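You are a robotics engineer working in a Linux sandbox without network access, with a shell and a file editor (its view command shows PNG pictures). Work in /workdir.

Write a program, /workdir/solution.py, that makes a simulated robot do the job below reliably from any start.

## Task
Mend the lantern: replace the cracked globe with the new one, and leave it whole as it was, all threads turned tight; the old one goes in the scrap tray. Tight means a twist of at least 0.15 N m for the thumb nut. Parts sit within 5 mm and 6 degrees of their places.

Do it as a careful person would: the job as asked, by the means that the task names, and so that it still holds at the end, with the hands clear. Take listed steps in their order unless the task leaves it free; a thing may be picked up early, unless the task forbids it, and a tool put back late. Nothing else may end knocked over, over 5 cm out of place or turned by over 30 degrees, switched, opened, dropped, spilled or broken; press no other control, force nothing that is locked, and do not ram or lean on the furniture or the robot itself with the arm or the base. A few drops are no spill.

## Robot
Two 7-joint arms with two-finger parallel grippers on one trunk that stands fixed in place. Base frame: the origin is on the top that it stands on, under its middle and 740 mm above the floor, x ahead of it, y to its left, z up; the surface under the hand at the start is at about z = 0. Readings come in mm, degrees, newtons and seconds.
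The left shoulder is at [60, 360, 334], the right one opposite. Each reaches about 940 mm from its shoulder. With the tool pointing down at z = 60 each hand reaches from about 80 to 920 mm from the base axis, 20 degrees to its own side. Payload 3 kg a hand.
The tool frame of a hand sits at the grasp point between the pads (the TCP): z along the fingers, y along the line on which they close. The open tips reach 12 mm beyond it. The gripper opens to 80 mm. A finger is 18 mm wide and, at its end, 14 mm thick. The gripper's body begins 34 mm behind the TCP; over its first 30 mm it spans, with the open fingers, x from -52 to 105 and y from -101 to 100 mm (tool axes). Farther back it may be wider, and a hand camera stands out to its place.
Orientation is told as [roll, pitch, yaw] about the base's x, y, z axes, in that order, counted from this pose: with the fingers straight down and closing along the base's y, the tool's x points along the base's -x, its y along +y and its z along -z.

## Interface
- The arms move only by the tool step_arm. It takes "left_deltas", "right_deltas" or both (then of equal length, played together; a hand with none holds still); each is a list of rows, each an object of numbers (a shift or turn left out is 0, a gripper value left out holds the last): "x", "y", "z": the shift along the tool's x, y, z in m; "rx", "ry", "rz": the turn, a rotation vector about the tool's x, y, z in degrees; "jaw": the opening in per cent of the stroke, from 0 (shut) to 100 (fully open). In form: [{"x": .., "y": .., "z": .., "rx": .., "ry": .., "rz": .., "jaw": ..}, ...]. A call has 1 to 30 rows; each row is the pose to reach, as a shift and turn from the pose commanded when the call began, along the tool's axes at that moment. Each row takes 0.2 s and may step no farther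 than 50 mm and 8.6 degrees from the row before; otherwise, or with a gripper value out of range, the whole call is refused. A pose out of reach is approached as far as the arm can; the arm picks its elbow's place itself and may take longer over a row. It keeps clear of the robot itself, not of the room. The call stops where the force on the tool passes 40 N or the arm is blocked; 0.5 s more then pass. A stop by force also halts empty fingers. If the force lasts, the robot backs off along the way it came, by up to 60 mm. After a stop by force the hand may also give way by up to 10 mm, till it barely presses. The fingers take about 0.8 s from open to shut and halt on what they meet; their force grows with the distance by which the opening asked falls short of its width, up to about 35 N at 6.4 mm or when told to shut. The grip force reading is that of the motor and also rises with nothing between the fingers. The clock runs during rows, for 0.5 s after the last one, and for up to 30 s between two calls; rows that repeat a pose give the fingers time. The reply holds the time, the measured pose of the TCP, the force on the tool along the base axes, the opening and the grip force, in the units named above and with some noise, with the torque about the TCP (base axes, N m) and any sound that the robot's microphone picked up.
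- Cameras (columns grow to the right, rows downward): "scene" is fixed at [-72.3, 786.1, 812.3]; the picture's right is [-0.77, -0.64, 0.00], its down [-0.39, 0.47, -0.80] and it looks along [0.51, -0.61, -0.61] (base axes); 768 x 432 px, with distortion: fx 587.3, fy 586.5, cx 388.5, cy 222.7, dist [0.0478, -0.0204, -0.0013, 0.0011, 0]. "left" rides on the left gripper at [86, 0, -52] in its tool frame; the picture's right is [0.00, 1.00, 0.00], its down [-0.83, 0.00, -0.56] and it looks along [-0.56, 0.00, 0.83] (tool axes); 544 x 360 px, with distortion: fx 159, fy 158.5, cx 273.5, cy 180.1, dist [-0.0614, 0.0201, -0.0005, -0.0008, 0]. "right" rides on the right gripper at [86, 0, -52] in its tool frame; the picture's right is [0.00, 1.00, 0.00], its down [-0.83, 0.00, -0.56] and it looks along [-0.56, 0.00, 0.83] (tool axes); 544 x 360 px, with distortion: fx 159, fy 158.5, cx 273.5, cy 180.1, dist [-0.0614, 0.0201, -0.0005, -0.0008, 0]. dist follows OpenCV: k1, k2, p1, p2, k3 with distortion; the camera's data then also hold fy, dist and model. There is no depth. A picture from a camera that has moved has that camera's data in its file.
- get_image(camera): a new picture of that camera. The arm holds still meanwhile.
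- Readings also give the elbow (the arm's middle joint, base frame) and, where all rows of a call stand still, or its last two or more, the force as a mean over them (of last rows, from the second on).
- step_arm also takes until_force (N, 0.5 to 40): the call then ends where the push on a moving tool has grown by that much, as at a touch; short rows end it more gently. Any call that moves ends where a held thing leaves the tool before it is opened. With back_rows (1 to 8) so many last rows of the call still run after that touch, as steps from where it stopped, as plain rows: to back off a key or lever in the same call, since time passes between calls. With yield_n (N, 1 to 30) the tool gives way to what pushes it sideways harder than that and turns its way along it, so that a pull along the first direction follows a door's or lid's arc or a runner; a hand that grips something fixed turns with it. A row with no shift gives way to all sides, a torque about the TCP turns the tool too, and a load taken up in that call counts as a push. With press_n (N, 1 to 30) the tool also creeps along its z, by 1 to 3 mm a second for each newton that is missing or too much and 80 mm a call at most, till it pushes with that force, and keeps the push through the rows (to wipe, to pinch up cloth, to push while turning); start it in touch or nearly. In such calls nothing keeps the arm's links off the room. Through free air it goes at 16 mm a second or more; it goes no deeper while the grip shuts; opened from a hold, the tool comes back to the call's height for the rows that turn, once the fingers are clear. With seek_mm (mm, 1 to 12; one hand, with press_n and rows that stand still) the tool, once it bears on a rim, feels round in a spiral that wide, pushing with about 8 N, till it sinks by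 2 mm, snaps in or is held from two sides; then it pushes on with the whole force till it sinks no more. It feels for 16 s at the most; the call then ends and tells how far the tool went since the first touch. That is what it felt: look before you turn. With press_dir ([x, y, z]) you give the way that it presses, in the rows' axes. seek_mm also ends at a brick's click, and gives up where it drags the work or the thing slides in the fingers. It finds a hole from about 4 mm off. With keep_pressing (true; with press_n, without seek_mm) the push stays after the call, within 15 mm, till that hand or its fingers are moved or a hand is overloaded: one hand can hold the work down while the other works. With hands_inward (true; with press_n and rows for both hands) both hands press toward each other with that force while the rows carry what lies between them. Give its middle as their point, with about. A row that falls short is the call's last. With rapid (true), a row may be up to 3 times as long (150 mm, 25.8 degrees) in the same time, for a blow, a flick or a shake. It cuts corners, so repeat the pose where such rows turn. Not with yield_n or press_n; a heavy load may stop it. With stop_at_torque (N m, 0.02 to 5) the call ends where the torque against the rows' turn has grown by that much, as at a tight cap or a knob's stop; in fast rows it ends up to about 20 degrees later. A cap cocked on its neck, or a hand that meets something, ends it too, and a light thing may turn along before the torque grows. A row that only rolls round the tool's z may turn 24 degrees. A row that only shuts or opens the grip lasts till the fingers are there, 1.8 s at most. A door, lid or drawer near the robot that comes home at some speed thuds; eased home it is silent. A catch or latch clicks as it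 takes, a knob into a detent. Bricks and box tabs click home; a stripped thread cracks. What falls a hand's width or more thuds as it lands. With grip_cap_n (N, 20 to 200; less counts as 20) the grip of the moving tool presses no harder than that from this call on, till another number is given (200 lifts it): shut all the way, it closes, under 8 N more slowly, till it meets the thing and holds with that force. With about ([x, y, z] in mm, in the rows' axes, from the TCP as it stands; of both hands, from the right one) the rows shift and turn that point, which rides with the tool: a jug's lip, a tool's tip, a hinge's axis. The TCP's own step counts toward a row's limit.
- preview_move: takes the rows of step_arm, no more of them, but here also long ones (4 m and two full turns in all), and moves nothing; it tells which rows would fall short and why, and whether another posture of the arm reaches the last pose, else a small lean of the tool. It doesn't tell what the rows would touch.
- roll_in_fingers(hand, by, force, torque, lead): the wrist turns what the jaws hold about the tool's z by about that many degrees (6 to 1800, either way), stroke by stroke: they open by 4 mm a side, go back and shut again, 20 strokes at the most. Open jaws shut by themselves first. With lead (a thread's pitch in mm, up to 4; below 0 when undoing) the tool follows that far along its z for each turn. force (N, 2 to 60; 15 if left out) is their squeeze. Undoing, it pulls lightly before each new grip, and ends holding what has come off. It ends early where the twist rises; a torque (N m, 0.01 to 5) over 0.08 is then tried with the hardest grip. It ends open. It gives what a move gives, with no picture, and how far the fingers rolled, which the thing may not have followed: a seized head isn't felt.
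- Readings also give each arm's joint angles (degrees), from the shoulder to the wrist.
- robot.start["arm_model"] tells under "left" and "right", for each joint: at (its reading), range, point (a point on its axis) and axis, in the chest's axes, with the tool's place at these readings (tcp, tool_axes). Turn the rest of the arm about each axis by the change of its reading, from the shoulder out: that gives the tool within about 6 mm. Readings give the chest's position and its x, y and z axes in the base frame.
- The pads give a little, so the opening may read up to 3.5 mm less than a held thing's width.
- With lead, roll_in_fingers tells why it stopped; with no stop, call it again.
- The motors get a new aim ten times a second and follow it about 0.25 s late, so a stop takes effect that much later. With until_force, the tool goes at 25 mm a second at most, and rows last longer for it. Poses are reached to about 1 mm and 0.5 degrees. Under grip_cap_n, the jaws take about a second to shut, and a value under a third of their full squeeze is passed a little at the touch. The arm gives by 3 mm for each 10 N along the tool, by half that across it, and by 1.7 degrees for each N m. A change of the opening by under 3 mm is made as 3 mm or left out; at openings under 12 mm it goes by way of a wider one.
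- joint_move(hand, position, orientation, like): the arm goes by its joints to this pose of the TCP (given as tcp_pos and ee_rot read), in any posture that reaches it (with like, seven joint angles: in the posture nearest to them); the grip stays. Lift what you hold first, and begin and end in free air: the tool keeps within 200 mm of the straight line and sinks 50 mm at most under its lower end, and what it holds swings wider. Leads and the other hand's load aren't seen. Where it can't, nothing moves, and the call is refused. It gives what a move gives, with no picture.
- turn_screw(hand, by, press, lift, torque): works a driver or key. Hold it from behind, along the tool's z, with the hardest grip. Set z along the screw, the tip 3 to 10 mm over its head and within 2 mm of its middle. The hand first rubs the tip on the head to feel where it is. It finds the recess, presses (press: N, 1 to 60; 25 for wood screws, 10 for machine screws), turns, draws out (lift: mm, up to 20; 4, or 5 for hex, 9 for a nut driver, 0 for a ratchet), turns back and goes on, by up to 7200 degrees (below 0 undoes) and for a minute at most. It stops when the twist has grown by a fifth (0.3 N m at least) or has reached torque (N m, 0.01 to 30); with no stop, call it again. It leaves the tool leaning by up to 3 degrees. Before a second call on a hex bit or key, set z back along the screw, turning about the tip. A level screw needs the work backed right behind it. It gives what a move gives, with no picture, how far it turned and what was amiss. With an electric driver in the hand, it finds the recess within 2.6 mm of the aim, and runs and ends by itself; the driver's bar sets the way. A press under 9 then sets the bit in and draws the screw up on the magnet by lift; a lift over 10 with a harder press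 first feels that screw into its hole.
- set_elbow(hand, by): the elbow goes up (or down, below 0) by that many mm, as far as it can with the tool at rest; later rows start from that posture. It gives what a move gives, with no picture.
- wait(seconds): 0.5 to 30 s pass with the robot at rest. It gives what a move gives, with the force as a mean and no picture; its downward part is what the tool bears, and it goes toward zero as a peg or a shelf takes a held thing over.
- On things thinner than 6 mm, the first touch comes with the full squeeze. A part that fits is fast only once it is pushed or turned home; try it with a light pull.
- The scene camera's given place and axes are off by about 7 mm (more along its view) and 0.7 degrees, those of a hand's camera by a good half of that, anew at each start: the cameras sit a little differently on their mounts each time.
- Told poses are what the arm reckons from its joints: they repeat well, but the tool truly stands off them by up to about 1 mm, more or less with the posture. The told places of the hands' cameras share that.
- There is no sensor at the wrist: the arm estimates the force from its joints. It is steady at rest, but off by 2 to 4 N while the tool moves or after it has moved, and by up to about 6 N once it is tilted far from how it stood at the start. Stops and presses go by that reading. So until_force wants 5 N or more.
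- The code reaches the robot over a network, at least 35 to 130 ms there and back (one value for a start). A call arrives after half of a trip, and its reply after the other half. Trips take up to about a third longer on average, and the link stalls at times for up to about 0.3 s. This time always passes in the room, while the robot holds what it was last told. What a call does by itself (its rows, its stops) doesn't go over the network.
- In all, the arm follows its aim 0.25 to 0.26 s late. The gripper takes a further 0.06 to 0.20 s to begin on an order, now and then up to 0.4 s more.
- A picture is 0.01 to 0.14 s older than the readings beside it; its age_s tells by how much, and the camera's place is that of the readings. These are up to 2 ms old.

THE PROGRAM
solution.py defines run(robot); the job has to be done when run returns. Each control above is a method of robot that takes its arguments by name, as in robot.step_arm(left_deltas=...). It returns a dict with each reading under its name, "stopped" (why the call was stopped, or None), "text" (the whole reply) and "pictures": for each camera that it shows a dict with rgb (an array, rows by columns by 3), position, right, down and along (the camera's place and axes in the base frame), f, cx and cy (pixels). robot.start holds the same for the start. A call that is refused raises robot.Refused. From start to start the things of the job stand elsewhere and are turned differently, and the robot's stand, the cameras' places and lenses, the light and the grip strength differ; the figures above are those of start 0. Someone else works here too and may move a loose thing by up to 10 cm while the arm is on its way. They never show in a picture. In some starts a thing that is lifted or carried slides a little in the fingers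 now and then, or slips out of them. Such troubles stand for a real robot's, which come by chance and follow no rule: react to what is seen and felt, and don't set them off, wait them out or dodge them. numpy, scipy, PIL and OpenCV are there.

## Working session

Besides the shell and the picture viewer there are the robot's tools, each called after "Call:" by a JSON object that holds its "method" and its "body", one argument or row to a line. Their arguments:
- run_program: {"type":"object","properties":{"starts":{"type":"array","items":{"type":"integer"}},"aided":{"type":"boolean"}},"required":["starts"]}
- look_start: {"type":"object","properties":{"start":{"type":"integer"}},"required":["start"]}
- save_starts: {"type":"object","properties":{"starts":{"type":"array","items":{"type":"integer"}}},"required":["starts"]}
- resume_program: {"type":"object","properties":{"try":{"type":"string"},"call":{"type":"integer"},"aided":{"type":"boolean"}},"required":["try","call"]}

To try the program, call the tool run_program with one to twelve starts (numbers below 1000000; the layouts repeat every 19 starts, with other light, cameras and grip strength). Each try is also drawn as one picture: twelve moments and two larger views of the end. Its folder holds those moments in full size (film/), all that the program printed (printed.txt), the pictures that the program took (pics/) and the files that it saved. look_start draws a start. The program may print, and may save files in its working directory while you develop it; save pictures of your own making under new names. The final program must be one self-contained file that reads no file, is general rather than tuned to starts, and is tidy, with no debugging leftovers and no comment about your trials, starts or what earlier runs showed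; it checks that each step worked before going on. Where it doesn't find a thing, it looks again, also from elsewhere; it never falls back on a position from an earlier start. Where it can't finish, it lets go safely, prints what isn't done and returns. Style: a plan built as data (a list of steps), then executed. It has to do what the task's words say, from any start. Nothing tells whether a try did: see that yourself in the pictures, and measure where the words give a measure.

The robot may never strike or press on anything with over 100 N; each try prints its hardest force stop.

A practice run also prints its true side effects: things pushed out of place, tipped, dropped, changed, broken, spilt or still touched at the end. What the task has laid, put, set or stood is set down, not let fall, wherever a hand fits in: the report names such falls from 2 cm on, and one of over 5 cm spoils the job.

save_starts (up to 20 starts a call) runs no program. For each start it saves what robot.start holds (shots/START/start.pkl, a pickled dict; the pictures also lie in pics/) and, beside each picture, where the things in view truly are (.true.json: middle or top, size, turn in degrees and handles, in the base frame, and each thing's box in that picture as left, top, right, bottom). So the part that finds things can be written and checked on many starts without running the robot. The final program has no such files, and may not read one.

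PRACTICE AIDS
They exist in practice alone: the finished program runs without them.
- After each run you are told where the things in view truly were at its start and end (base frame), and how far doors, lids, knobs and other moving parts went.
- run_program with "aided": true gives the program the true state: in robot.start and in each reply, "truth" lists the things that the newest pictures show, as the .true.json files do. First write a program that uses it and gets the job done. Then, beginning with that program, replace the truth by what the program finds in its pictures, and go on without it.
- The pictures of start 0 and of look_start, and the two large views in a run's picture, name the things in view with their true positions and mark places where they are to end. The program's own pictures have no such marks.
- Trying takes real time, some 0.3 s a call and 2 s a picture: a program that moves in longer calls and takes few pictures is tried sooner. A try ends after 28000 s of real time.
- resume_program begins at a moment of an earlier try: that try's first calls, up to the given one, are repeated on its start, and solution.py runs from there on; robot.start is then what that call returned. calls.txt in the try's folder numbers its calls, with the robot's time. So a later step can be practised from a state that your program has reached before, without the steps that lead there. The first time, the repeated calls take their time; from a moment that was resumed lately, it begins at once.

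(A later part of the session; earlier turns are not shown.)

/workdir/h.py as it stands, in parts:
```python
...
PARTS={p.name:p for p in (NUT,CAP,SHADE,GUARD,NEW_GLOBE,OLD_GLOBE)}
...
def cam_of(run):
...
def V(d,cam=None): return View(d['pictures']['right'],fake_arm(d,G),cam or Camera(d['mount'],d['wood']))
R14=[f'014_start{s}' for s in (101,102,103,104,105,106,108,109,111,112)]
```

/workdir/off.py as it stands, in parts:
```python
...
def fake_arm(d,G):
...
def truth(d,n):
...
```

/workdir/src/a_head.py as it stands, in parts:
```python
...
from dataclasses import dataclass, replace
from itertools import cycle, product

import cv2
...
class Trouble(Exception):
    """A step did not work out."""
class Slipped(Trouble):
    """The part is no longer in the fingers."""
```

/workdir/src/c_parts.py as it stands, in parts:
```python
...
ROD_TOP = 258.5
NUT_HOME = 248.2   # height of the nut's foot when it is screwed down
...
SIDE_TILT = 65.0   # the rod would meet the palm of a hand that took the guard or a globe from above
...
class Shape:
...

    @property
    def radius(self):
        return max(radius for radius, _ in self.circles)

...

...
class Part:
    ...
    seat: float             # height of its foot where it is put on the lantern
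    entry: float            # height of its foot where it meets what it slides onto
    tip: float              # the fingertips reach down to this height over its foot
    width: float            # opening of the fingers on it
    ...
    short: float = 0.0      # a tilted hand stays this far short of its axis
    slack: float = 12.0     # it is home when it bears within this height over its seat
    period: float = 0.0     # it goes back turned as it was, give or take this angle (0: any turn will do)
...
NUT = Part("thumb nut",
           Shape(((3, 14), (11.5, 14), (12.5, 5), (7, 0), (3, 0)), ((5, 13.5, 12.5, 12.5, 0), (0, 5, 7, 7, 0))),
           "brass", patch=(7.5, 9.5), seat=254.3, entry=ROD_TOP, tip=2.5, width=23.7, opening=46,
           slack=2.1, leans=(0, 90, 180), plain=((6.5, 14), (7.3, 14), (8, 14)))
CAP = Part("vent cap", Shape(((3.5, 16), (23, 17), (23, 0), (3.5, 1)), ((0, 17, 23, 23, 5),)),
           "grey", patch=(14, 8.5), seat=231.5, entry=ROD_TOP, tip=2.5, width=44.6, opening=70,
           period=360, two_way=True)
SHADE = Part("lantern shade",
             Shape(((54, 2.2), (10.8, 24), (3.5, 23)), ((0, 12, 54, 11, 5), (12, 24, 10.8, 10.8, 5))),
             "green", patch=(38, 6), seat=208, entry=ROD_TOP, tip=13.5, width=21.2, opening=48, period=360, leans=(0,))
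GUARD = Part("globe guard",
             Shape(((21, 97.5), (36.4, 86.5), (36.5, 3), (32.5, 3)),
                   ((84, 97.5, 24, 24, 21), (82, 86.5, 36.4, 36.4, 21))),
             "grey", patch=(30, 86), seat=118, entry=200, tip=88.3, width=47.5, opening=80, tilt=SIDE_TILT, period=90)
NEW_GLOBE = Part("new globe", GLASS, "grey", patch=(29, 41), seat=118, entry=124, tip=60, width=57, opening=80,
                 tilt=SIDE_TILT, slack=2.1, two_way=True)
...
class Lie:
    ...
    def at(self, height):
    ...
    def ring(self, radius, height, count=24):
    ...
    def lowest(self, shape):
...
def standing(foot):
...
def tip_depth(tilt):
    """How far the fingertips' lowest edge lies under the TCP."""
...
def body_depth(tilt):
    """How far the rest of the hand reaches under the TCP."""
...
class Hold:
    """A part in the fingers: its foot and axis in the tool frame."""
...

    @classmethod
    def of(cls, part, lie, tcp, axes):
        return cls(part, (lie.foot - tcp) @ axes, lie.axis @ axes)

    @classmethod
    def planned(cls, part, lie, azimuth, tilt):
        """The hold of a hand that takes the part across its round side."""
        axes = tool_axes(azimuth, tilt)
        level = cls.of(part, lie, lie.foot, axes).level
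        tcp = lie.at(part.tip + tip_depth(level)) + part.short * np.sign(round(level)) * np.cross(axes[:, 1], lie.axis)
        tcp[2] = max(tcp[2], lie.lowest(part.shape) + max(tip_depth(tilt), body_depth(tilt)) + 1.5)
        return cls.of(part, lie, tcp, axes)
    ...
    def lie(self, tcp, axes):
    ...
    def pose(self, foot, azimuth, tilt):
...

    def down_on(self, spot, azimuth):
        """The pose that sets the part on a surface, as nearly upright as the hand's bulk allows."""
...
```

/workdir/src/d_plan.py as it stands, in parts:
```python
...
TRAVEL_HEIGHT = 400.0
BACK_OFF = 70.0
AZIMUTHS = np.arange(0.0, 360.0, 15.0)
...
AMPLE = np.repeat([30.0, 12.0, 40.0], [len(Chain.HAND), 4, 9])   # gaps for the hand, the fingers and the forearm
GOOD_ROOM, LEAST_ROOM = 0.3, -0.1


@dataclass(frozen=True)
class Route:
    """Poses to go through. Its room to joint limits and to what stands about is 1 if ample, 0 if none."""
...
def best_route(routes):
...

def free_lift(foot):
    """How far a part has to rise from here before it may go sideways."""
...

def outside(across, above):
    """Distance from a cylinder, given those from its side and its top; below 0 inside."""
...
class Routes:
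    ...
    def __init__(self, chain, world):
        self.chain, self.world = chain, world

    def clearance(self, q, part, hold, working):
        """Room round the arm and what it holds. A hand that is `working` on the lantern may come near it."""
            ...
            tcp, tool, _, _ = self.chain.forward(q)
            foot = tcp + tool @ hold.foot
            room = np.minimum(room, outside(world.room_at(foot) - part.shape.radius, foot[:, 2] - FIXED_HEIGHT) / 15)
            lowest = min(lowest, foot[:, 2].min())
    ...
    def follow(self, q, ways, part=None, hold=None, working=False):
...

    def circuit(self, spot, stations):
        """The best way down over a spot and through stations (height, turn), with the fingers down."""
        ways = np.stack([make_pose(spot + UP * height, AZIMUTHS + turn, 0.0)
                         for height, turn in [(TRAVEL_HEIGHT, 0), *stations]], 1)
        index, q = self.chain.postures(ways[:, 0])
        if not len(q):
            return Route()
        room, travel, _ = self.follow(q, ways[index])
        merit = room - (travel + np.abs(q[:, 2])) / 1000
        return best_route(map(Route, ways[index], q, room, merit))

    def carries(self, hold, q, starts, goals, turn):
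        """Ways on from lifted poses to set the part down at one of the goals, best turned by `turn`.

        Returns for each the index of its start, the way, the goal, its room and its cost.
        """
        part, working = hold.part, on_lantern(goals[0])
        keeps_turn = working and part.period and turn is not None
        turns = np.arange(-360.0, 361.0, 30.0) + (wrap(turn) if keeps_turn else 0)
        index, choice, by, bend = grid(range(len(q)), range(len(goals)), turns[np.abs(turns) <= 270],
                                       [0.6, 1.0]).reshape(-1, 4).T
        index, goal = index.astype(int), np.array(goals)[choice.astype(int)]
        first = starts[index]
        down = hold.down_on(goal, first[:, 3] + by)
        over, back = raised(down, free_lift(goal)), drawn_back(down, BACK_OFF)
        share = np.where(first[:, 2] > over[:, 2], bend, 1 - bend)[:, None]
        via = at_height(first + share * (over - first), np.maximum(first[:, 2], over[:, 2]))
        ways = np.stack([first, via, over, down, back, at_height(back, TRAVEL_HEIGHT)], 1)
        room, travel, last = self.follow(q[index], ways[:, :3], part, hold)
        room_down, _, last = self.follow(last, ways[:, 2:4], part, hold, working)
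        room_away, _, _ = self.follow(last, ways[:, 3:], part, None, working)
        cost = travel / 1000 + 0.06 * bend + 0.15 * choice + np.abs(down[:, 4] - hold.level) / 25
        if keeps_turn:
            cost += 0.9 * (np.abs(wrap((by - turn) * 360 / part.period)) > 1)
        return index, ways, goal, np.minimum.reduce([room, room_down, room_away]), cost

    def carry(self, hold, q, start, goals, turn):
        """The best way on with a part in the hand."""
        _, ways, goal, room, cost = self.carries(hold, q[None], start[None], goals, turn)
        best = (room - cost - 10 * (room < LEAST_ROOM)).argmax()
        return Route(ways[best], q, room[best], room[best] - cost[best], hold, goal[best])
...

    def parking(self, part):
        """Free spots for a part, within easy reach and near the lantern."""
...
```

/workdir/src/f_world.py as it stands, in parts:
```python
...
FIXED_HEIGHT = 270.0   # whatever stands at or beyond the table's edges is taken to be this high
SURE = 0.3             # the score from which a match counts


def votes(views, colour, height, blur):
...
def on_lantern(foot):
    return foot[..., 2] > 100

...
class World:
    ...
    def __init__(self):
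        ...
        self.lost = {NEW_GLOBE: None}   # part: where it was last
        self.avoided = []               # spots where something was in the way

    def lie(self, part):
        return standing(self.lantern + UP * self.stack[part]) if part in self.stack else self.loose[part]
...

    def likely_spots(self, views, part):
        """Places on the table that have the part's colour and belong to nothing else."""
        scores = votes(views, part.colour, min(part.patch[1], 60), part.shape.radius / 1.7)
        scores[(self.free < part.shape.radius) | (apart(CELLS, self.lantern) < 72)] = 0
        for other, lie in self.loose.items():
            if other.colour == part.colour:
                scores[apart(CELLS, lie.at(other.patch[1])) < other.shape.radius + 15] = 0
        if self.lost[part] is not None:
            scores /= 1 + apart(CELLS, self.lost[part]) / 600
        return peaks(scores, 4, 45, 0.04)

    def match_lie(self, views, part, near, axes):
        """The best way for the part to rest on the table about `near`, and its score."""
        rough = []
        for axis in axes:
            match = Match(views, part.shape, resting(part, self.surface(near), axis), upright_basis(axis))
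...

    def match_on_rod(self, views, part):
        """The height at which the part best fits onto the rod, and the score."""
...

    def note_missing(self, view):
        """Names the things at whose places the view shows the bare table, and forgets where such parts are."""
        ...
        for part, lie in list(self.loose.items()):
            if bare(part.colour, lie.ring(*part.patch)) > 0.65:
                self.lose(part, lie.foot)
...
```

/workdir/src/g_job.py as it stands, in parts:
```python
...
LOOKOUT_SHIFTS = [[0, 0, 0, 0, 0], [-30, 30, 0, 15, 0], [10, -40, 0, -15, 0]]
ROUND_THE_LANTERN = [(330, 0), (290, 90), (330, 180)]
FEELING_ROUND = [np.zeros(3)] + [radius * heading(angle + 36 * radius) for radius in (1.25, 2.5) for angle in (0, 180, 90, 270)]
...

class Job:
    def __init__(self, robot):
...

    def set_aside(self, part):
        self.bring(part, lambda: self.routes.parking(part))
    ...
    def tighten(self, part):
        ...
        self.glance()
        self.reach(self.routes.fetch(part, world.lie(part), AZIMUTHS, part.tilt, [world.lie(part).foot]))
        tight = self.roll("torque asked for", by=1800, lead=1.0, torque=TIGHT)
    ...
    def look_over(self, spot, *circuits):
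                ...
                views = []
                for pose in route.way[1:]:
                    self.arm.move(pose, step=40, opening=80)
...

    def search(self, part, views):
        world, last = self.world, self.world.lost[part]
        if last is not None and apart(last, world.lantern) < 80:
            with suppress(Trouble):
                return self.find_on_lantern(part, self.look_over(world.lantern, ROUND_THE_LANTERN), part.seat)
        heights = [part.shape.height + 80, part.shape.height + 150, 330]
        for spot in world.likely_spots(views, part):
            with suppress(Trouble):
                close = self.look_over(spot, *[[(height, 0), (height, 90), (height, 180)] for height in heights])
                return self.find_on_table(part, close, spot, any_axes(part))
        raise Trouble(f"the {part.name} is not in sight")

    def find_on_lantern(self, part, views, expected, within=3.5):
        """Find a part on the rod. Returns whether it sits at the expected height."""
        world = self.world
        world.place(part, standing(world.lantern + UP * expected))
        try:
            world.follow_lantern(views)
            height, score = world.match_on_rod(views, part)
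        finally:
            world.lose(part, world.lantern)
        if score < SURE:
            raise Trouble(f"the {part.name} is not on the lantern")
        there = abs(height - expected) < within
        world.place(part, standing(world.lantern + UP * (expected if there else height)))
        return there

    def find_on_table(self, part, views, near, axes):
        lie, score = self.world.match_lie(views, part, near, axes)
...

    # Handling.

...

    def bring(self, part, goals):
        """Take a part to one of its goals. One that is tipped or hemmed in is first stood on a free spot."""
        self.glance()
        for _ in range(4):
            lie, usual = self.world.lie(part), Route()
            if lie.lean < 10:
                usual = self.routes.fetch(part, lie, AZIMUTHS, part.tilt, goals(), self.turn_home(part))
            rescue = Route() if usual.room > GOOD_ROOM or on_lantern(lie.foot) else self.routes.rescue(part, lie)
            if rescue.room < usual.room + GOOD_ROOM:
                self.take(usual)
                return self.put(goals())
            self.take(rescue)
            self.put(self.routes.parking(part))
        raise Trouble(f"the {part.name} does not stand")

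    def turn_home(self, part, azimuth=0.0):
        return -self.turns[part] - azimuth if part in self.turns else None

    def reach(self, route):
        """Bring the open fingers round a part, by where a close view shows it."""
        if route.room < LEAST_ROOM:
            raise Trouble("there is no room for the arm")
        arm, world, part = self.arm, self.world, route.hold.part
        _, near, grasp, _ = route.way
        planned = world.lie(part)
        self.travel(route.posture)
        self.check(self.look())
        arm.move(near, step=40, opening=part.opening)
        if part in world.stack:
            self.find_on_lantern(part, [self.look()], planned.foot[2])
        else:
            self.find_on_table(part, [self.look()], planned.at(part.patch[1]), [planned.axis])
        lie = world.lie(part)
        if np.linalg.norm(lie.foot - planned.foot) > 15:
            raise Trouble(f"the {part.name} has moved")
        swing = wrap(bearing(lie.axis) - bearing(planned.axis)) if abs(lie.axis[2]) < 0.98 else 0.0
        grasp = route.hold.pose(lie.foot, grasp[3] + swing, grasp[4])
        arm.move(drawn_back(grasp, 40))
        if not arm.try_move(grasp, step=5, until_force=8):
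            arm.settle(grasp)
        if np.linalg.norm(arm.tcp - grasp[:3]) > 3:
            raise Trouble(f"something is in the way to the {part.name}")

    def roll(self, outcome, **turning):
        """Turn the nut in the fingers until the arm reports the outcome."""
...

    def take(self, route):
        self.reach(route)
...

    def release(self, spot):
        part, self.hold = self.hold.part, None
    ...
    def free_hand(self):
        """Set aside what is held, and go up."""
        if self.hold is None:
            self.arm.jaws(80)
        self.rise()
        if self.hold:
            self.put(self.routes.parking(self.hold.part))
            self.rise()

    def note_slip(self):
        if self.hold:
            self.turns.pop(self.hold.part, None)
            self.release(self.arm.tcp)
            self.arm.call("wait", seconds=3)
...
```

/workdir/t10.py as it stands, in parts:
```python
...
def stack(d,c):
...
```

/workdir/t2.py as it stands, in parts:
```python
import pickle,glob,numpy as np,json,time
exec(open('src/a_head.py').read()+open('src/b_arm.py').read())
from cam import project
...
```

```bash
cd /workdir; cat >> h.py <<'E'
R15=[f'015_start{s}' for s in (102,103,104,105,106,109,111,112)]
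def tagged(run,pat): return [pickle.load(open(f,'rb')) for f in sorted(glob.glob(f'/workdir/runs/{run}/snap_*{pat}*'))]
E
cat > t27.py <<'E'
from h import *
res={}
for run in R14+R15:
    for d in tagged(run,'watch_hold'):
        part=PARTS[d['hold'][0]]; t=truth(d,part.name)
        if t is None or t['tilt']>3: continue
        arm=fake_arm(d,G); v=V(d); h=Hold(part,*d['hold'][1:]); lie=h.lie(arm.tcp,arm.axes)
        if part in(NUT,CAP,SHADE): lie=Hold.planned(part,standing([0,0,0]),0,0).lie(arm.tcp,arm.axes)
        true=t['centre'][2]-lie.at(part.shape.height/2)[2]
        m=Match([v],part.shape,lie,upright_basis(UP))
        tr=np.array([m.refine(z*np.eye(11)[0],[.5,.7,.7],(2,1.5)) for z in (0,-2,-4,-6,-8,-10)]); sc=m.scores(tr)
        k=(sc+0.006*tr[:,0]).argmax()
        res.setdefault(part.name,[]).append([true,tr[k,0],sc[k],sc[k]-sc[0]])
for n,r in res.items():
    r=np.array(r); e=r[:,1]-r[:,0]; print(n,len(r),'err mean %.2f sd %.2f'%(e.mean(),e.std()),'score min %.2f'%r[:,2].min())
    print('  slid:',r[r[:,0]<-2.2][:6].round(2).tolist()); print('  false:',r[(r[:,0]>=-2.2)&(r[:,1]<-2)][:8].round(2).tolist(), ((r[:,0]>=-2.2)&(r[:,1]<-2)).sum())
E
python3 t27.py
cat > t28.py <<'E'
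from h import *
import re
def shares(views,colour,height,blur):
    out=[]
    for view in views:
        share, seen = view.shows(colour, CELLS + UP * height)
        share, seen = (ndimage.gaussian_filter(image, blur / CELL) for image in (share * seen, seen))
        out.append(np.where(seen > 0.6, share / seen.clip(0.1), np.nan))
    return np.array(out)
import warnings; warnings.simplefilter('ignore')
for run in R14+R15:
    cam=cam_of(run); ds=tagged(run,'attempt-look_round'); w=World(); w.lantern=ds[-1]['lantern']
    if w.lantern is None: continue
    w.map_table([V(d,cam) for d in ds[:5]]); done=set()
    for k in range(0,len(ds)-4,5):
        T={t['name']:t for d in ds[k:k+5] for t in d['truth']}; vs=None
        for part in (NUT,CAP,GUARD,NEW_GLOBE):
            t=T.get(part.name)
            if t is None or t['centre'][2]>60 or (t['tilt']==0 and (part.name in done)): continue
            key=(part.name,*t['centre'])
            if key in done: continue
            done|={key,part.name}
            vs=vs or [V(d,cam) for d in ds[k:k+5]]
            for v in vs: v.hide_part(w.lantern_shape(),standing(w.lantern))
            out=[]
            for mode in range(3):
                H=[min(part.patch[1],60)] if mode==0 else [min(part.shape.radius,part.shape.height/2),part.patch[1]]
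                S=[]
                for hh in H:
                    s=shares(vs,part.colour,hh,part.shape.radius/1.7); o=np.sort(s,0); n=np.isfinite(s).sum(0)
                    S.append(np.take_along_axis(o,((n-1)//3).clip(0)[None],0)[0] if mode<2 else np.exp(np.nanmean(np.log(s+.003),0)))
                sc=np.nan_to_num(S).max(0); sc[(w.free<part.shape.radius)|(apart(CELLS,w.lantern)<72)]=0
                for n_,o in T.items():
                    if n_!=part.name and n_ in PARTS and PARTS[n_].colour==part.colour: sc[apart(CELLS,np.array(o['centre']))<PARTS[n_].shape.radius+15]=0
                near=apart(CELLS,np.array(t['centre']))<25; far=apart(CELLS,np.array(t['centre']))>70
                out.append(f"{sc[near].max():.2f}/{sc[far].max():.2f}")
            if t['tilt'] or part==NEW_GLOBE or run>'015': print(run[4:],part.name,t['tilt'],out)
E
python3 t28.py
```

```text
thumb nut 43 err mean -0.28 sd 0.63 score min 0.17
  slid: [[-3.7, -3.97, 0.59, 0.44], [-3.1, -3.74, 0.52, 0.42], [-3.0, -2.43, 0.57, 0.51]]
  false: [[-2.01, -2.02, 0.57, 0.42]] 1
vent cap 45 err mean -0.05 sd 0.45 score min 0.19
  slid: []
  false: [] 0
lantern shade 42 err mean 0.60 sd 0.32 score min 0.60
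  slid: [[-6.8, -5.89, 0.74, 0.37], [-6.6, -5.9, 0.7, 0.36]]
  false: [] 0
globe guard 295 err mean 0.24 sd 1.28 score min 0.42
  slid: [[-4.22, -2.15, 0.71, 0.03], [-4.22, -0.27, 0.69, 0.0], [-8.62, -6.0, 0.63, 0.11], [-8.82, -4.37, 0.71, 0.19], [-8.82, -4.35, 0.69, 0.19], [-8.02, -6.2, 0.68, 0.2]]
  false: [[-0.42, -6.09, 0.61, 0.15], [-0.22, -6.03, 0.59, 0.14], [-0.7, -5.9, 0.49, 0.05], [-0.5, -3.97, 0.45, 0.04], [-1.83, -2.2, 0.55, 0.08], [-1.73, -2.13, 0.51, 0.05], [0.59, -2.11, 0.42, 0.03], [0.48, -2.02, 0.6, 0.01]] 8
cracked globe 18 err mean -1.93 sd 1.84 score min 0.32
  slid: []
  false: [[-0.17, -4.06, 0.35, 0.05], [0.23, -2.02, 0.33, 0.01], [-0.37, -2.08, 0.33, 0.02], [-0.07, -6.1, 0.43, 0.09], [0.83, -2.04, 0.35, 0.02], [-0.37, -2.05, 0.35, 0.03], [0.63, -3.91, 0.32, 0.04], [-0.07, -4.07, 0.36, 0.04]] 10
new globe 20 err mean -0.32 sd 0.79 score min 0.42
  slid: []
  false: [[-0.47, -2.09, 0.46, 0.04], [0.03, -2.22, 0.45, 0.09]] 2
start101 new globe 0 ['0.51/0.15', '0.51/0.15', '0.46/0.27']
start102 new globe 0 ['0.54/0.11', '0.54/0.13', '0.48/0.32']
start103 new globe 0 ['0.44/0.66', '0.44/0.66', '0.58/0.68']
start104 new globe 0 ['0.46/0.18', '0.46/0.18', '0.50/0.20']
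start104 globe guard 90 ['0.30/0.43', '0.30/0.82', '0.30/0.82']
start106 new globe 0 ['0.54/0.57', '0.54/0.57', '0.63/0.69']
start108 new globe 0 ['0.36/0.13', '0.36/0.16', '0.32/0.22']
start109 new globe 0 ['0.34/0.17', '0.37/0.17', '0.46/0.22']
start109 thumb nut 90 ['0.66/0.14', '0.72/0.14', '0.72/0.28']
start111 new globe 0 ['0.27/0.13', '0.27/0.16', '0.33/0.21']
start112 new globe 0 ['0.59/0.14', '0.59/0.17', '0.52/0.20']
start102 new globe 0 ['0.54/0.12', '0.54/0.13', '0.48/0.33']
start102 thumb nut 0 ['0.63/0.00', '0.64/0.00', '0.66/0.01']
start102 vent cap 0 ['0.61/0.96', '0.61/0.96', '0.65/0.99']
start102 globe guard 0 ['0.49/0.30', '0.50/0.80', '0.55/0.82']
start102 globe guard 90 ['0.26/0.49', '0.25/0.88', '0.30/0.93']
start103 new globe 0 ['0.43/0.72', '0.43/0.72', '0.57/0.73']
start103 thumb nut 0 ['0.65/0.00', '0.65/0.00', '0.67/0.00']
start103 vent cap 0 ['0.67/0.53', '0.67/0.53', '0.73/0.54']
start103 globe guard 90 ['0.20/0.61', '0.19/0.91', '0.26/0.94']
start104 new globe 0 ['0.47/0.18', '0.47/0.18', '0.50/0.21']
start104 thumb nut 0 ['0.67/0.07', '0.67/0.07', '0.64/0.16']
start104 vent cap 0 ['0.67/0.98', '0.67/0.98', '0.72/0.99']
start104 globe guard 0 ['0.48/0.44', '0.50/0.70', '0.52/0.73']
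start105 new globe 0 ['0.30/0.16', '0.30/0.16', '0.37/0.17']
start105 thumb nut 0 ['0.62/0.02', '0.62/0.02', '0.66/0.06']
start105 vent cap 0 ['0.61/0.63', '0.61/0.63', '0.67/0.55']
start105 globe guard 0 ['0.51/0.41', '0.52/0.66', '0.54/0.72']
start105 globe guard 90 ['0.41/0.34', '0.44/0.50', '0.47/0.58']
start105 globe guard 90 ['0.28/0.34', '0.30/0.50', '0.34/0.57']
start109 new globe 0 ['0.33/0.15', '0.37/0.18', '0.45/0.22']
start109 thumb nut 0 ['0.66/0.12', '0.67/0.12', '0.65/0.22']
start109 vent cap 0 ['0.62/0.32', '0.62/0.32', '0.65/0.47']
start109 globe guard 0 ['0.50/0.41', '0.51/0.68', '0.52/0.71']
start111 new globe 0 ['0.27/0.13', '0.27/0.16', '0.33/0.20']
start111 thumb nut 0 ['0.62/0.00', '0.62/0.00', '0.64/0.01']
start111 vent cap 0 ['0.60/0.60', '0.60/0.60', '0.68/0.72']
start111 globe guard 90 ['0.30/0.56', '0.35/0.89', '0.36/0.94']
start112 new globe 0 ['0.59/0.14', '0.59/0.17', '0.52/0.21']
start112 thumb nut 0 ['0.57/0.00', '0.57/0.00', '0.61/0.01']
start112 vent cap 0 ['0.66/0.95', '0.66/0.95', '0.71/0.98']
start112 globe guard 0 ['0.51/0.62', '0.52/0.93', '0.53/0.95']
start112 globe guard 180 ['0.51/0.99', '0.53/1.00', '0.52/1.00']
```

```bash
cd /workdir; cp -r src tmp/src_v1; python3 - <<'E'
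def edit(p,*pairs):
    s=open(p).read()
    for a,b in pairs:
        if isinstance(a,tuple):
            i=s.index(a[0]); j=s.index(a[1],i) if a[1] else len(s); s=s[:i]+b+s[j:]
        else:
            assert s.count(a)==1,(p,a,s.count(a)); s=s.replace(a,b)
    open(p,'w').write(s)
open('ed.py','w').write('''def edit(p,*pairs):
    p='/workdir/src/'+p+'.py'; s=open(p).read()
    for a,b in pairs:
        if isinstance(a,tuple):
            i=s.index(a[0]); j=s.index(a[1],i) if a[1] else len(s); s=s[:i]+b+s[j:]
        else:
            assert s.count(a)==1,(p,a,s.count(a)); s=s.replace(a,b)
    open(p,'w').write(s)
''')
edit('src/a_head.py',("from itertools import cycle, product\n","from functools import cached_property\nfrom itertools import cycle, product\n"))
edit('src/c_parts.py',
("    slack: float = 12.0 ","    foot_tip: float = 0.0   # the fingertips reach up to this height when they come from its foot\n    slack: float = 12.0 "),
("           slack=2.1, leans","           foot_tip=11.5, slack=2.1, leans"),
('tip=88.3, width=47.5, opening=80, tilt=SIDE_TILT, period=90)','tip=87.8, width=47.5, opening=80, tilt=SIDE_TILT,\n             short=5.5, foot_tip=16, period=90, leans=(0, 90, 180))'),
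(("    @classmethod\n    def planned","    @property\n    def level"),'''    @classmethod
    def planned(cls, part, lie, azimuth, tilt, short):
        """The hold of a hand that takes the part across its round side, at the end that faces the hand."""
        axes = tool_axes(azimuth, tilt)
        level = cls.of(part, lie, lie.foot, axes).level
        along = part.tip + tip_depth(level) if abs(level) < 100 else part.foot_tip - tip_depth(level)
        tcp = lie.at(along) + short * np.sign(round(level)) * np.cross(axes[:, 1], lie.axis)
        tcp[2] = max(tcp[2], lie.lowest(part.shape) + max(tip_depth(tilt), body_depth(tilt)) + 1.5)
        return cls.of(part, lie, tcp, axes)

'''),
(("    def down_on",None),'''    @cached_property
    def landing(self):
        """How the part is set down: upright, or else on its side, as nearly as the hand's bulk allows.

        Gives the degrees that it falls short by, the hand's tilt and the height of the part's foot.
        """
        options = []
        for tilt in np.arange(-50, 80) + self.level % 1:
            lie = self.lie(np.zeros(3), tool_axes(0, tilt))
            height = -lie.lowest(self.part.shape)
            if height > body_depth(tilt) + 1:
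                options.append((min(lie.lean, 30 + abs(lie.lean - 90)), tilt, height + lie.foot[2]))
        return min(options)

    def down_on(self, spot, azimuth):
        _, tilt, height = self.landing
        return self.pose(spot + UP * height, azimuth, tilt)
'''))
edit('src/f_world.py',
("    return foot[..., 2] > 100","    return foot[2] > 110"),
("        self.avoided = []               # spots where something was in the way\n","        self.avoided = []               # spots where something was in the way\n        self.background = []            # views of the table before anything was put on it\n"),
(("    def likely_spots","    def match_lie"),'''    def likely_spots(self, views, part):
        """Places on the table that have the part's colour and belong to nothing else."""
        height, blur = min(part.shape.height / 2, part.patch[1]), part.shape.radius / 1.7
        scores = votes(views, part.colour, height, blur)
        if self.background:
            scores -= ndimage.maximum_filter(np.nan_to_num(votes(self.background, part.colour, height, blur)), 7)
        scores[(self.free < part.shape.radius / 2) | (apart(CELLS, self.lantern) < 60 + part.shape.radius / 2)] = 0
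        if part.colour == "grey":
            for other, lie in self.loose.items():
                scores[apart(CELLS, lie.at(other.shape.height / 2)) < other.shape.radius + 10] = 0
        if self.lost[part] is not None:
            scores /= 1 + apart(CELLS, self.lost[part]) / 300
        return peaks(scores, 5, 1.3 * part.shape.radius + 10, 0.03)

'''),
(("    def match_on_rod","    def note_missing"),'''    def match_on_rod(self, views, part, expected):
        """The height at which the part best fits onto the rod, and the score."""
        found = []
        for height in np.arange(NUT_HOME if part == NUT else part.seat, part.seat + 6.5, 2):
            match = Match(views, part.shape, standing(self.lantern + UP * height), upright_basis(UP))
            lie, score = match.result(match.refine(np.zeros(11), [0.7, 0.7, 0.7]))
            found.append((float(lie.foot[2]), likeness(views, part, lie, score)))
        return max(found, key=lambda item: item[1] - abs(item[0] - expected) / 150)

'''),
("            if bare(part.colour, lie.ring(*part.patch)) > 0.65:","            if lie.lean < 10 and bare(part.colour, lie.ring(*part.patch)) > 0.65:"))
edit('src/d_plan.py',
(("def free_lift","def outside"),'''def free_lift(lie):
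    """How far a part has to rise from here before it may go sideways."""
    if on_lantern(lie.foot):
        return max(ROD_TOP + 18 - lie.foot[2], 0.0)
    return 40.0 if lie.lean < 10 else 80.0


'''),
("GOOD_ROOM, LEAST_ROOM = 0.3, -0.1\n","GOOD_ROOM, LEAST_ROOM = 0.3, -0.1\n# Shapes of a carry: the share of the way that slopes, the least height of the rest, and the cost.\nARCS = np.array([[0.4, 0, 0], [0, 0, 0.03], [0, 240, 0.2]])\n"),
("        self.chain, self.world = chain, world\n","        self.chain, self.world = chain, world\n        self.failed = []   # grasps that did not work out\n"),
("            foot = tcp + tool @ hold.foot\n","            foot = tcp + tool @ hold.foot - UP * part.shape.radius * apart(tool @ hold.axis, UP)[:, None]\n"),
(("    def circuit","    def parking"),'''    def circuit(self, spot, stations):
        """The best way down to a spot and through stations (distance, turn, tilt) that point at it."""
        poses = [drawn_back(make_pose(spot, AZIMUTHS + turn, tilt), distance) for distance, turn, tilt in stations]
        ways = np.stack([at_height(poses[0], TRAVEL_HEIGHT), *poses, at_height(poses[-1], TRAVEL_HEIGHT)], 1)
        index, q = self.chain.postures(ways[:, 0])
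        if not len(q):
            return Route()
        room, travel, _ = self.follow(q, ways[index])
        merit = room - (travel + np.abs(q[:, 2])) / 1000
        return best_route(map(Route, ways[index], q, room, merit))

    def carries(self, hold, q, starts, goals, turn):
        """Ways on from lifted poses to set the part down at one of the goals, best turned by `turn`.

        Returns for each the index of its start, the way, the goal, its room and its cost.
        """
        part, working = hold.part, on_lantern(goals[0])
        keeps_turn = working and part.period and turn is not None
        turns = np.arange(-360.0, 361.0, 30.0) + (wrap(turn) if keeps_turn else 0)
        *picks, by = grid(range(len(q)), range(len(goals)), range(len(ARCS)),
                          turns[np.abs(turns) <= 270]).reshape(-1, 4).T
        index, choice, arc = np.array(picks, int)
        first, goal, (slope, least, arc_cost) = starts[index], np.array(goals)[choice], ARCS[arc].T
        down = hold.down_on(goal, first[:, 3] + by)
        over, back = raised(down, free_lift(standing(goals[0]))), drawn_back(down, BACK_OFF)
        top = np.maximum.reduce([first[:, 2], over[:, 2], least])
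        vias = [at_height(end + (slope * (end[:, 2] < top))[:, None] * (other - end), top)
                for end, other in ((first, over), (over, first))]
        ways = np.stack([first, *vias, over, down, back, at_height(back, TRAVEL_HEIGHT)], 1)
        room, travel, last = self.follow(q[index], ways[:, :4], part, hold)
        room_down, _, last = self.follow(last, ways[:, 3:5], part, hold, working)
        room_away, _, _ = self.follow(last, ways[:, 4:], part, None, working)
        cost = travel / 1000 + arc_cost + 0.15 * choice + hold.landing[0] / 25
        if keeps_turn:
            cost += 0.9 * (np.abs(wrap((by - turn) * 360 / part.period)) > 1)
        return index, ways, goal, np.minimum.reduce([room, room_down, room_away]), cost

    def carry(self, hold, q, lifted, goals, turn):
        """The best way on with a part in the hand."""
        _, _, q = self.follow(q[None], np.array([[at_height(lifted, self.chain.forward(q[None])[0][0, 2]), lifted]]))
        _, ways, goal, room, cost = self.carries(hold, q, lifted[None], goals, turn)
        best = (room - cost - 10 * (room < LEAST_ROOM)).argmax()
        return Route(ways[best], q[0], room[best], room[best] - cost[best], hold, goal[best])

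    def fetch(self, part, lie, goals, turn=None, azimuths=AZIMUTHS, tilt=None, short=None):
        """The best way to a part, from one of the azimuths, that also leads on to one of the goals."""
        tilt, short = part.tilt if tilt is None else tilt, part.short if short is None else short
        hold = Hold.planned(part, lie, azimuths[0], tilt, short)
        grasp = hold.pose(lie.foot, azimuths, tilt)
        near = drawn_back(grasp, BACK_OFF)
        ways = np.stack([at_height(near, TRAVEL_HEIGHT), near, grasp, raised(grasp, free_lift(lie))], 1)
        index, q = self.chain.postures(ways[:, 0])
        if not len(q):
            return Route()
        ways = ways[index]
        room, travel, last = self.follow(q, ways, part, working=on_lantern(lie.foot))
        if room.max() < LEAST_ROOM:
            return Route()
        cost = (travel / 4 + np.abs(q[:, 2])) / 1000
        for failed in self.failed:
            cost += 0.4 * (np.abs(wrap(ways[:, 2] - failed)).max(1) < 20)
        keep = np.argsort(cost - room)[:24 // len(goals)]
        index, _, goal, room_on, cost_on = self.carries(hold, last[keep], ways[keep, -1], goals, turn)
        index = keep[index]
        room = np.minimum(room[index], room_on)
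        merit = room - cost[index] - cost_on - 10 * (room < LEAST_ROOM)
        best = merit.argmax()
        return Route(ways[index[best]], q[index[best]], room[best], merit[best], hold, goal[best])

    def rescue(self, part, lie):
        """The best way to take a part that is tipped or hemmed in, so as to stand it on a free spot.

        A small one that lies too close to something for that is taken anyhow, and put down as it lay.
        """
        goals = self.parking(part)[:2]
        tilts = (-25.0, -10.0, 5.0, 25.0, 40.0, 50.0) + (SIDE_TILT,) * bool(part.tilt)
        sides = [AZIMUTHS] if abs(lie.axis[2]) > 0.98 else bearing(lie.axis) + np.array([[0.0], [180.0]])
        route = best_route(self.fetch(part, lie, goals, None, azimuths, tilt) for azimuths, tilt in product(sides, tilts))
        if route.room < GOOD_ROOM and not part.tilt:
            lump = standing(self.world.surface(lie.at(part.shape.height / 2)))
            anyhow = best_route(self.fetch(part, lump, goals, None, AZIMUTHS, tilt, short)
                                for tilt, short in product(tilts, (0.0, 6.0)))
            if anyhow.room > route.room + 0.1:
                return anyhow
        return route

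'''))
edit('src/g_job.py',
(("ROUND_THE_LANTERN =","class Job"),'''# Stations of a close look at a spot: distance, turn, tilt.
ROUND_THE_LANTERN = [(330, 0, 0), (290, 90, 0), (330, 180, 0)]
ROUND_A_PART = [np.array([(distance, k * turn, tilt) for k in range(3)], float)
                for distance, turn, tilt in ((80, 90, 0), (90, 45, 25), (120, 30, 45), (150, 90, 0), (170, 20, 60))]
FEELING_ROUND = [np.zeros(3)] + [radius * heading(first + angle) for radius, first in ((1.25, 45), (2.5, 0))
                                 for angle in (0, 180, 90, 270)]
TIGHT = 0.25   # N m; the task asks for 0.15 at least
TRIES = 10


'''),
(('''        for view in views:
            world.note_missing(view)''',"    def set_aside"),'''        for view in views:
            world.note_missing(view)
            view.hide_part(world.lantern_shape(), standing(world.lantern))
        for part in list(world.lost):
            self.search(part, views)
        if not world.background:
            for view in views:
                view.hide_part(NEW_GLOBE.shape, world.lie(NEW_GLOBE))
            world.background = views

'''),
("self.routes.fetch(part, world.lie(part), AZIMUTHS, part.tilt, [world.lie(part).foot])","self.routes.fetch(part, world.lie(part), [world.lie(part).foot])"),
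("for pose in route.way[1:]:","for pose in route.way[1:-1]:"),
(("    def search","    def find_on_lantern"),'''    def search(self, part, views):
        """Look closely wherever the views hint at a lost part, till there is no doubt."""
        world, last = self.world, self.world.lost[part]
        if last is not None and apart(last, world.lantern) < 80:
            with suppress(Trouble):
                return self.find_on_lantern(part, self.look_over(world.lantern, ROUND_THE_LANTERN), part.seat)
        found = [(None, 0.0)]
        for spot in world.likely_spots(views, part):
            with suppress(Trouble):
                found.append(self.inspect(part, spot))
            if found[-1][1] > BEYOND_DOUBT:
                break
        self.note(part, *max(found, key=lambda item: item[1]))

    def inspect(self, part, spot):
        """How the part lies about a spot, if it is there, and the score."""
        circuits = [stations + [part.shape.height, 0, 0] for stations in ROUND_A_PART]
        return self.world.match_lie(self.look_over(spot, *circuits), part, spot, any_axes(part))

    def note(self, part, lie, score):
        if score < SURE:
            if part in self.world.loose:
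                self.world.lose(part, self.world.lie(part).foot)
            raise Trouble(f"the {part.name} is not in sight")
        self.world.place(part, lie)

'''),
("world.match_on_rod(views, part)","world.match_on_rod(views, part, expected)"),
(("    def find_on_table","    # Handling."),'''    def find_again(self, part):
        """Correct a part's place by one close view. Returns how far its middle is from where it was thought."""
        world, lie, middle = self.world, self.world.lie(part), part.shape.height / 2
        if part in world.stack:
            self.find_on_lantern(part, [self.look()], lie.foot[2])
        else:
            self.note(part, *world.match_lie([self.look()], part, lie.at(part.patch[1]), [lie.axis]))
        return world.lie(part).at(middle) - lie.at(middle)

    def watch_hold(self):
        """See whether the part has slid down in the fingers. Returns the view."""
        arm, part, view = self.arm, self.hold.part, self.look()
        if arm.width < 8:
            raise Slipped("it is no longer in the fingers")
        match = Match([view], part.shape, self.hold.lie(arm.tcp, arm.axes), upright_basis(UP))
        tries = np.array([match.refine(-slide * np.eye(11)[0], [0.5, 0.7, 0.7], (2, 1.5)) for slide in range(0, 11, 2)])
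        scores = match.scores(tries)
        if scores.max() > scores[0] + 0.17:
            self.hold = Hold.of(part, match.result(tries[scores.argmax()])[0], arm.tcp, arm.axes)
        view.hide_part(part.shape, self.hold.lie(arm.tcp, arm.axes))
        return view

'''),
(("    def bring","    def turn_home"),'''    def bring(self, part, goals):
        """Take a part to one of its goals. One that is tipped or hemmed in is first stood on a free spot."""
        world, routes = self.world, self.routes
        self.glance()
        for _ in range(5):
            lie = world.lie(part)
            usual = routes.fetch(part, lie, goals(), self.turn_home(part)) if lie.lean < 10 else Route()
            rescue = Route() if usual.room > GOOD_ROOM or on_lantern(lie.foot) else routes.rescue(part, lie)
            if rescue.room <= usual.room + GOOD_ROOM:
                self.take(usual, part.width - 3.5, part.width + 3.5)
                return self.confirm(part, self.put(goals()))
            self.take(rescue, 8, part.opening - 3)
            self.note(part, *self.inspect(part, self.put(routes.parking(part))))
        raise Trouble(f"the {part.name} does not stand")

    def confirm(self, part, goal):
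        if not on_lantern(goal):
            self.note(part, *self.world.match_lie([self.look()], part, goal, [UP]))
        elif not self.find_on_lantern(part, [self.look()], part.seat, within=4.2):
            raise Trouble(f"the {part.name} does not sit down")

'''),
(("        _, near, grasp, _ = route.way","    def roll"),'''        _, near, grasp, _ = route.way
        self.routes.failed.append(grasp)
        self.travel(route.posture)
        self.check(self.look())
        for back, allowed in ((BACK_OFF, 15), (40, 4)):
            before = world.lie(part)
            arm.move(drawn_back(grasp, back), step=40, opening=part.opening)
            shift = self.find_again(part)
            if np.linalg.norm(shift) > allowed:
                raise Trouble(f"the {part.name} has moved")
            swing = wrap(bearing(world.lie(part).axis) - bearing(before.axis)) if abs(before.axis[2]) < 0.98 else 0.0
            middle = before.at(part.shape.height / 2)
            grasp = make_pose(middle + shift + turned(grasp[:3] - middle, swing), grasp[3] + swing, grasp[4])
        if not arm.try_move(grasp, step=5, until_force=8):
            arm.settle(grasp)
        if np.linalg.norm(arm.tcp - grasp[:3]) > 3:
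            raise Trouble(f"something is in the way to the {part.name}")

'''),
("        _, near, grasp, _ = route.way\n","        grasp = route.way[2]\n"),
(("    def take","    def release"),'''    def take(self, route, narrowest, widest):
        self.reach(route)
        arm, world, part = self.arm, self.world, route.hold.part
        if part == NUT and part in world.stack and not self.roll("come off", by=-1800, lead=-1.0):
            raise Trouble("the thumb nut does not come off")
        arm.jaws(0)
        if not narrowest < arm.width < widest:
            world.lose(part, world.lie(part).foot)
            raise Trouble(f"the fingers did not close on the {part.name}")
        self.hold = route.hold
        self.routes.failed.clear()
        world.drop(part)
        if part in self.turns:
            self.turns[part] -= arm.pose[3]

    def put(self, goals):
        """Carry what is held to the best of the goals, set it down and back off. Returns that goal."""
        arm, world, part = self.arm, self.world, self.hold.part
        start, lie = arm.pose, self.hold.lie(arm.tcp, arm.axes)
        lifted = raised(start, free_lift(lie))
        route = self.routes.carry(self.hold, arm.joints, lifted, goals, self.turn_home(part, start[3]))
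        if route.room < LEAST_ROOM:
            raise Trouble(f"there is no room to carry the {part.name}")
        if on_lantern(lie.foot) and arm.try_move(lifted, step=5, until_force=12):
            arm.try_move(start, step=3, until_force=6)
            self.release(lie.foot)
            raise Trouble(f"the {part.name} does not come free")
        arm.move(*route.way[:4])
        view, goal, azimuth = self.watch_hold(), route.goal, route.way[4, 3]
        if on_lantern(goal) or world.in_tray(goal):
            self.check(view)
        (self.slide_on if on_lantern(goal) else self.set_down)(goal, azimuth)
        self.release(goal)
        self.back_off(part)
        return goal

    def press_down(self, goal, azimuth, slack):
        """Lower the part until it bears. Returns whether it is then within `slack` of its goal."""
        arm, down = self.arm, self.hold.down_on(goal, azimuth)
        if on_lantern(goal):
            arm.settle(at_height(down, arm.tcp[2]))
        for force in (6, 9):
            if not arm.try_move(raised(down, -10), step=5, until_force=force):
                raise Trouble(f"there is nothing under the {self.hold.part.name}")
            if arm.tcp[2] < down[2] + (slack if force > 6 else 2):
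                return True
        return False

    def set_down(self, goal, azimuth):
        if not self.press_down(goal, azimuth, 14):
            self.world.avoided.append(goal)
            raise Trouble(f"something is in the way under the {self.hold.part.name}")

    def slide_on(self, goal, azimuth):
        """Lower the part onto the lantern; where it catches, try again a little to the side."""
        for offset in FEELING_ROUND:
            if self.press_down(goal + offset, azimuth, self.hold.part.slack):
                return
            self.arm.move(raised(self.arm.pose, 8))
            self.watch_hold()
        raise Trouble(f"the {self.hold.part.name} does not go on")

'''),
('''        if self.hold is None:
            self.arm.jaws(80)
        self.rise()
        if self.hold:
            self.put(self.routes.parking(self.hold.part))
            self.rise()
''','''        if self.hold:
            self.put(self.routes.parking(self.hold.part))
        elif self.arm.width < 30:
            self.arm.jaws(self.arm.width + 20)
        self.rise()
        self.arm.jaws(80)
'''),
("            self.turns.pop(self.hold.part, None)\n",""))
edit('src/f_world.py',("SURE = 0.3             # the score from which a match counts\n","SURE = 0.3             # the score from which a match counts\nBEYOND_DOUBT = 0.42    # the score that ends a search\n"))
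edit('src/c_parts.py',("    entry: float            # height of its foot where it meets what it slides onto\n",""))
s=open('src/c_parts.py').read()
import re
s=re.sub(r"entry=\w+, ","",s); open('src/c_parts.py','w').write(s)
E
sed -n 40,65p src/c_parts.py; cat t21.py
```

```text
    foot_tip: float = 0.0   # the fingertips reach up to this height when they come from its foot
    slack: float = 12.0     # it is home when it bears within this height over its seat
    period: float = 0.0     # it goes back turned as it was, give or take this angle (0: any turn will do)
    leans: tuple = (0, 90)  # it can rest with its axis at these angles to the vertical
    two_way: bool = False   # both ends are alike
    plain: tuple = ()       # circles on its top that show no edge, where its underside would


BASE = Shape(((41.3, 117), (26, 122.5), (63.5, 48.5), (63.5, 0)),
             ((0, 48.5, 63.5, 63.5, 0), (48.5, 80, 63.5, 40, 0), (112, 117, 41.3, 41.3, 0)))
GLASS = Shape(((29.2, 82), (29.2, 48), (29.2, 34), (29.2, 0)))

NUT = Part("thumb nut",
           Shape(((3, 14), (11.5, 14), (12.5, 5), (7, 0), (3, 0)), ((5, 13.5, 12.5, 12.5, 0), (0, 5, 7, 7, 0))),
           "brass", patch=(7.5, 9.5), seat=254.3, tip=2.5, width=23.7, opening=46,
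           foot_tip=11.5, slack=2.1, leans=(0, 90, 180), plain=((6.5, 14), (7.3, 14), (8, 14)))
CAP = Part("vent cap", Shape(((3.5, 16), (23, 17), (23, 0), (3.5, 1)), ((0, 17, 23, 23, 5),)),
           "grey", patch=(14, 8.5), seat=231.5, tip=2.5, width=44.6, opening=70,
           period=360, two_way=True)
SHADE = Part("lantern shade",
             Shape(((54, 2.2), (10.8, 24), (3.5, 23)), ((0, 12, 54, 11, 5), (12, 24, 10.8, 10.8, 5))),
             "green", patch=(38, 6), seat=208, tip=13.5, width=21.2, opening=48, period=360, leans=(0,))
GUARD = Part("globe guard",
             Shape(((21, 97.5), (36.4, 86.5), (36.5, 3), (32.5, 3)),
                   ((84, 97.5, 24, 24, 21), (82, 86.5, 36.4, 36.4, 21))),
             "grey", patch=(30, 86), seat=118, tip=87.8, width=47.5, opening=80, tilt=SIDE_TILT,
from off import *
import cv2,time,json
G=build('a_head','b_arm','c_parts','e_view','f_world','d_plan','g_job'); globals().update({k:v for k,v in G.items() if not k.startswith('__')})
def world(s):
    T={t['name']:t for c in ('left','right','scene') for t in json.load(open(f'shots/{s}/pics/000_{c}.true.json'))['things']}
    w=World(); w.lantern=np.array([*T['thumb nut']['centre'][:2],0.]); w.tray=np.array([*T['scrap']['top'][:2],0.]); w.tray_yaw=T['scrap']['yaw']
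    w.place(NEW_GLOBE,standing([*T['new globe']['centre'][:2],0]))
    t=T.get('leaflet',dict(centre=[650,480,0],yaw=90)); L=turned(CELLS-t['centre'],-t['yaw']); table=~((np.abs(L[...,0])<225)&(np.abs(L[...,1])<110))&(CELLS[...,0]>10)&(CELLS[...,0]<745)&(CELLS[...,1]>-470)
    for c,r in (((0,0,0),95),((50,-350,0),125),((50,350,0),125)): table&=apart(CELLS,np.array(c))>r
    w.free=CELL*ndimage.distance_transform_edt(np.pad(table,1))[1:-1,1:-1]; w.wall=745
    return w,Routes(Chain(pickle.load(open(f'shots/{s}/start.pkl','rb')),'right'),w)
if __name__=='__main__':
  for s in map(int,sys.argv[1:]):
    w,R=world(s); t0=time.time(); turns=dict.fromkeys(w.stack,0.); out=[]
    c=R.circuit(w.lantern,ROUND_THE_LANTERN); c2=R.circuit(w.lie(NEW_GLOBE).foot,[(162,0),(162,90),(162,180)])
    for part,kind in [(NUT,'p'),(CAP,'p'),(SHADE,'p'),(GUARD,'p'),(OLD_GLOBE,'t'),(NEW_GLOBE,'f'),(GUARD,'f'),(SHADE,'f'),(CAP,'f'),(NUT,'f')]:
        goals=R.parking(part) if kind=='p' else [w.tray+UP*4] if kind=='t' else [w.lantern+UP*part.seat]
        lie=w.lie(part); r=R.fetch(part,lie,AZIMUTHS,part.tilt,goals,-turns[part] if part in turns else None)
        q=R.follow(r.posture[None],r.way[None],part,working=True)[2][0]; w.drop(part)
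        c3=R.carry(r.hold,q,r.way[-1],goals,-turns[part] if part in turns else None); by=c3.way[3,3]-c3.way[0,3]
        if part in turns: turns[part]+=by
        w.place(part,standing(c3.goal)); out.append(f"{part.name.split()[-1]} {r.room:.2f}/{c3.room:.2f}"+(f" {c3.goal[:2].astype(int)}" if kind=='p' else f" t{wrap(turns[part]):.0f}" if part.period else ''))
    print(s,w.lantern[:2].astype(int),f'{c.room:.1f} {c2.room:.1f}',' | '.join(out),f'{time.time()-t0:.0f}s',flush=True)
```

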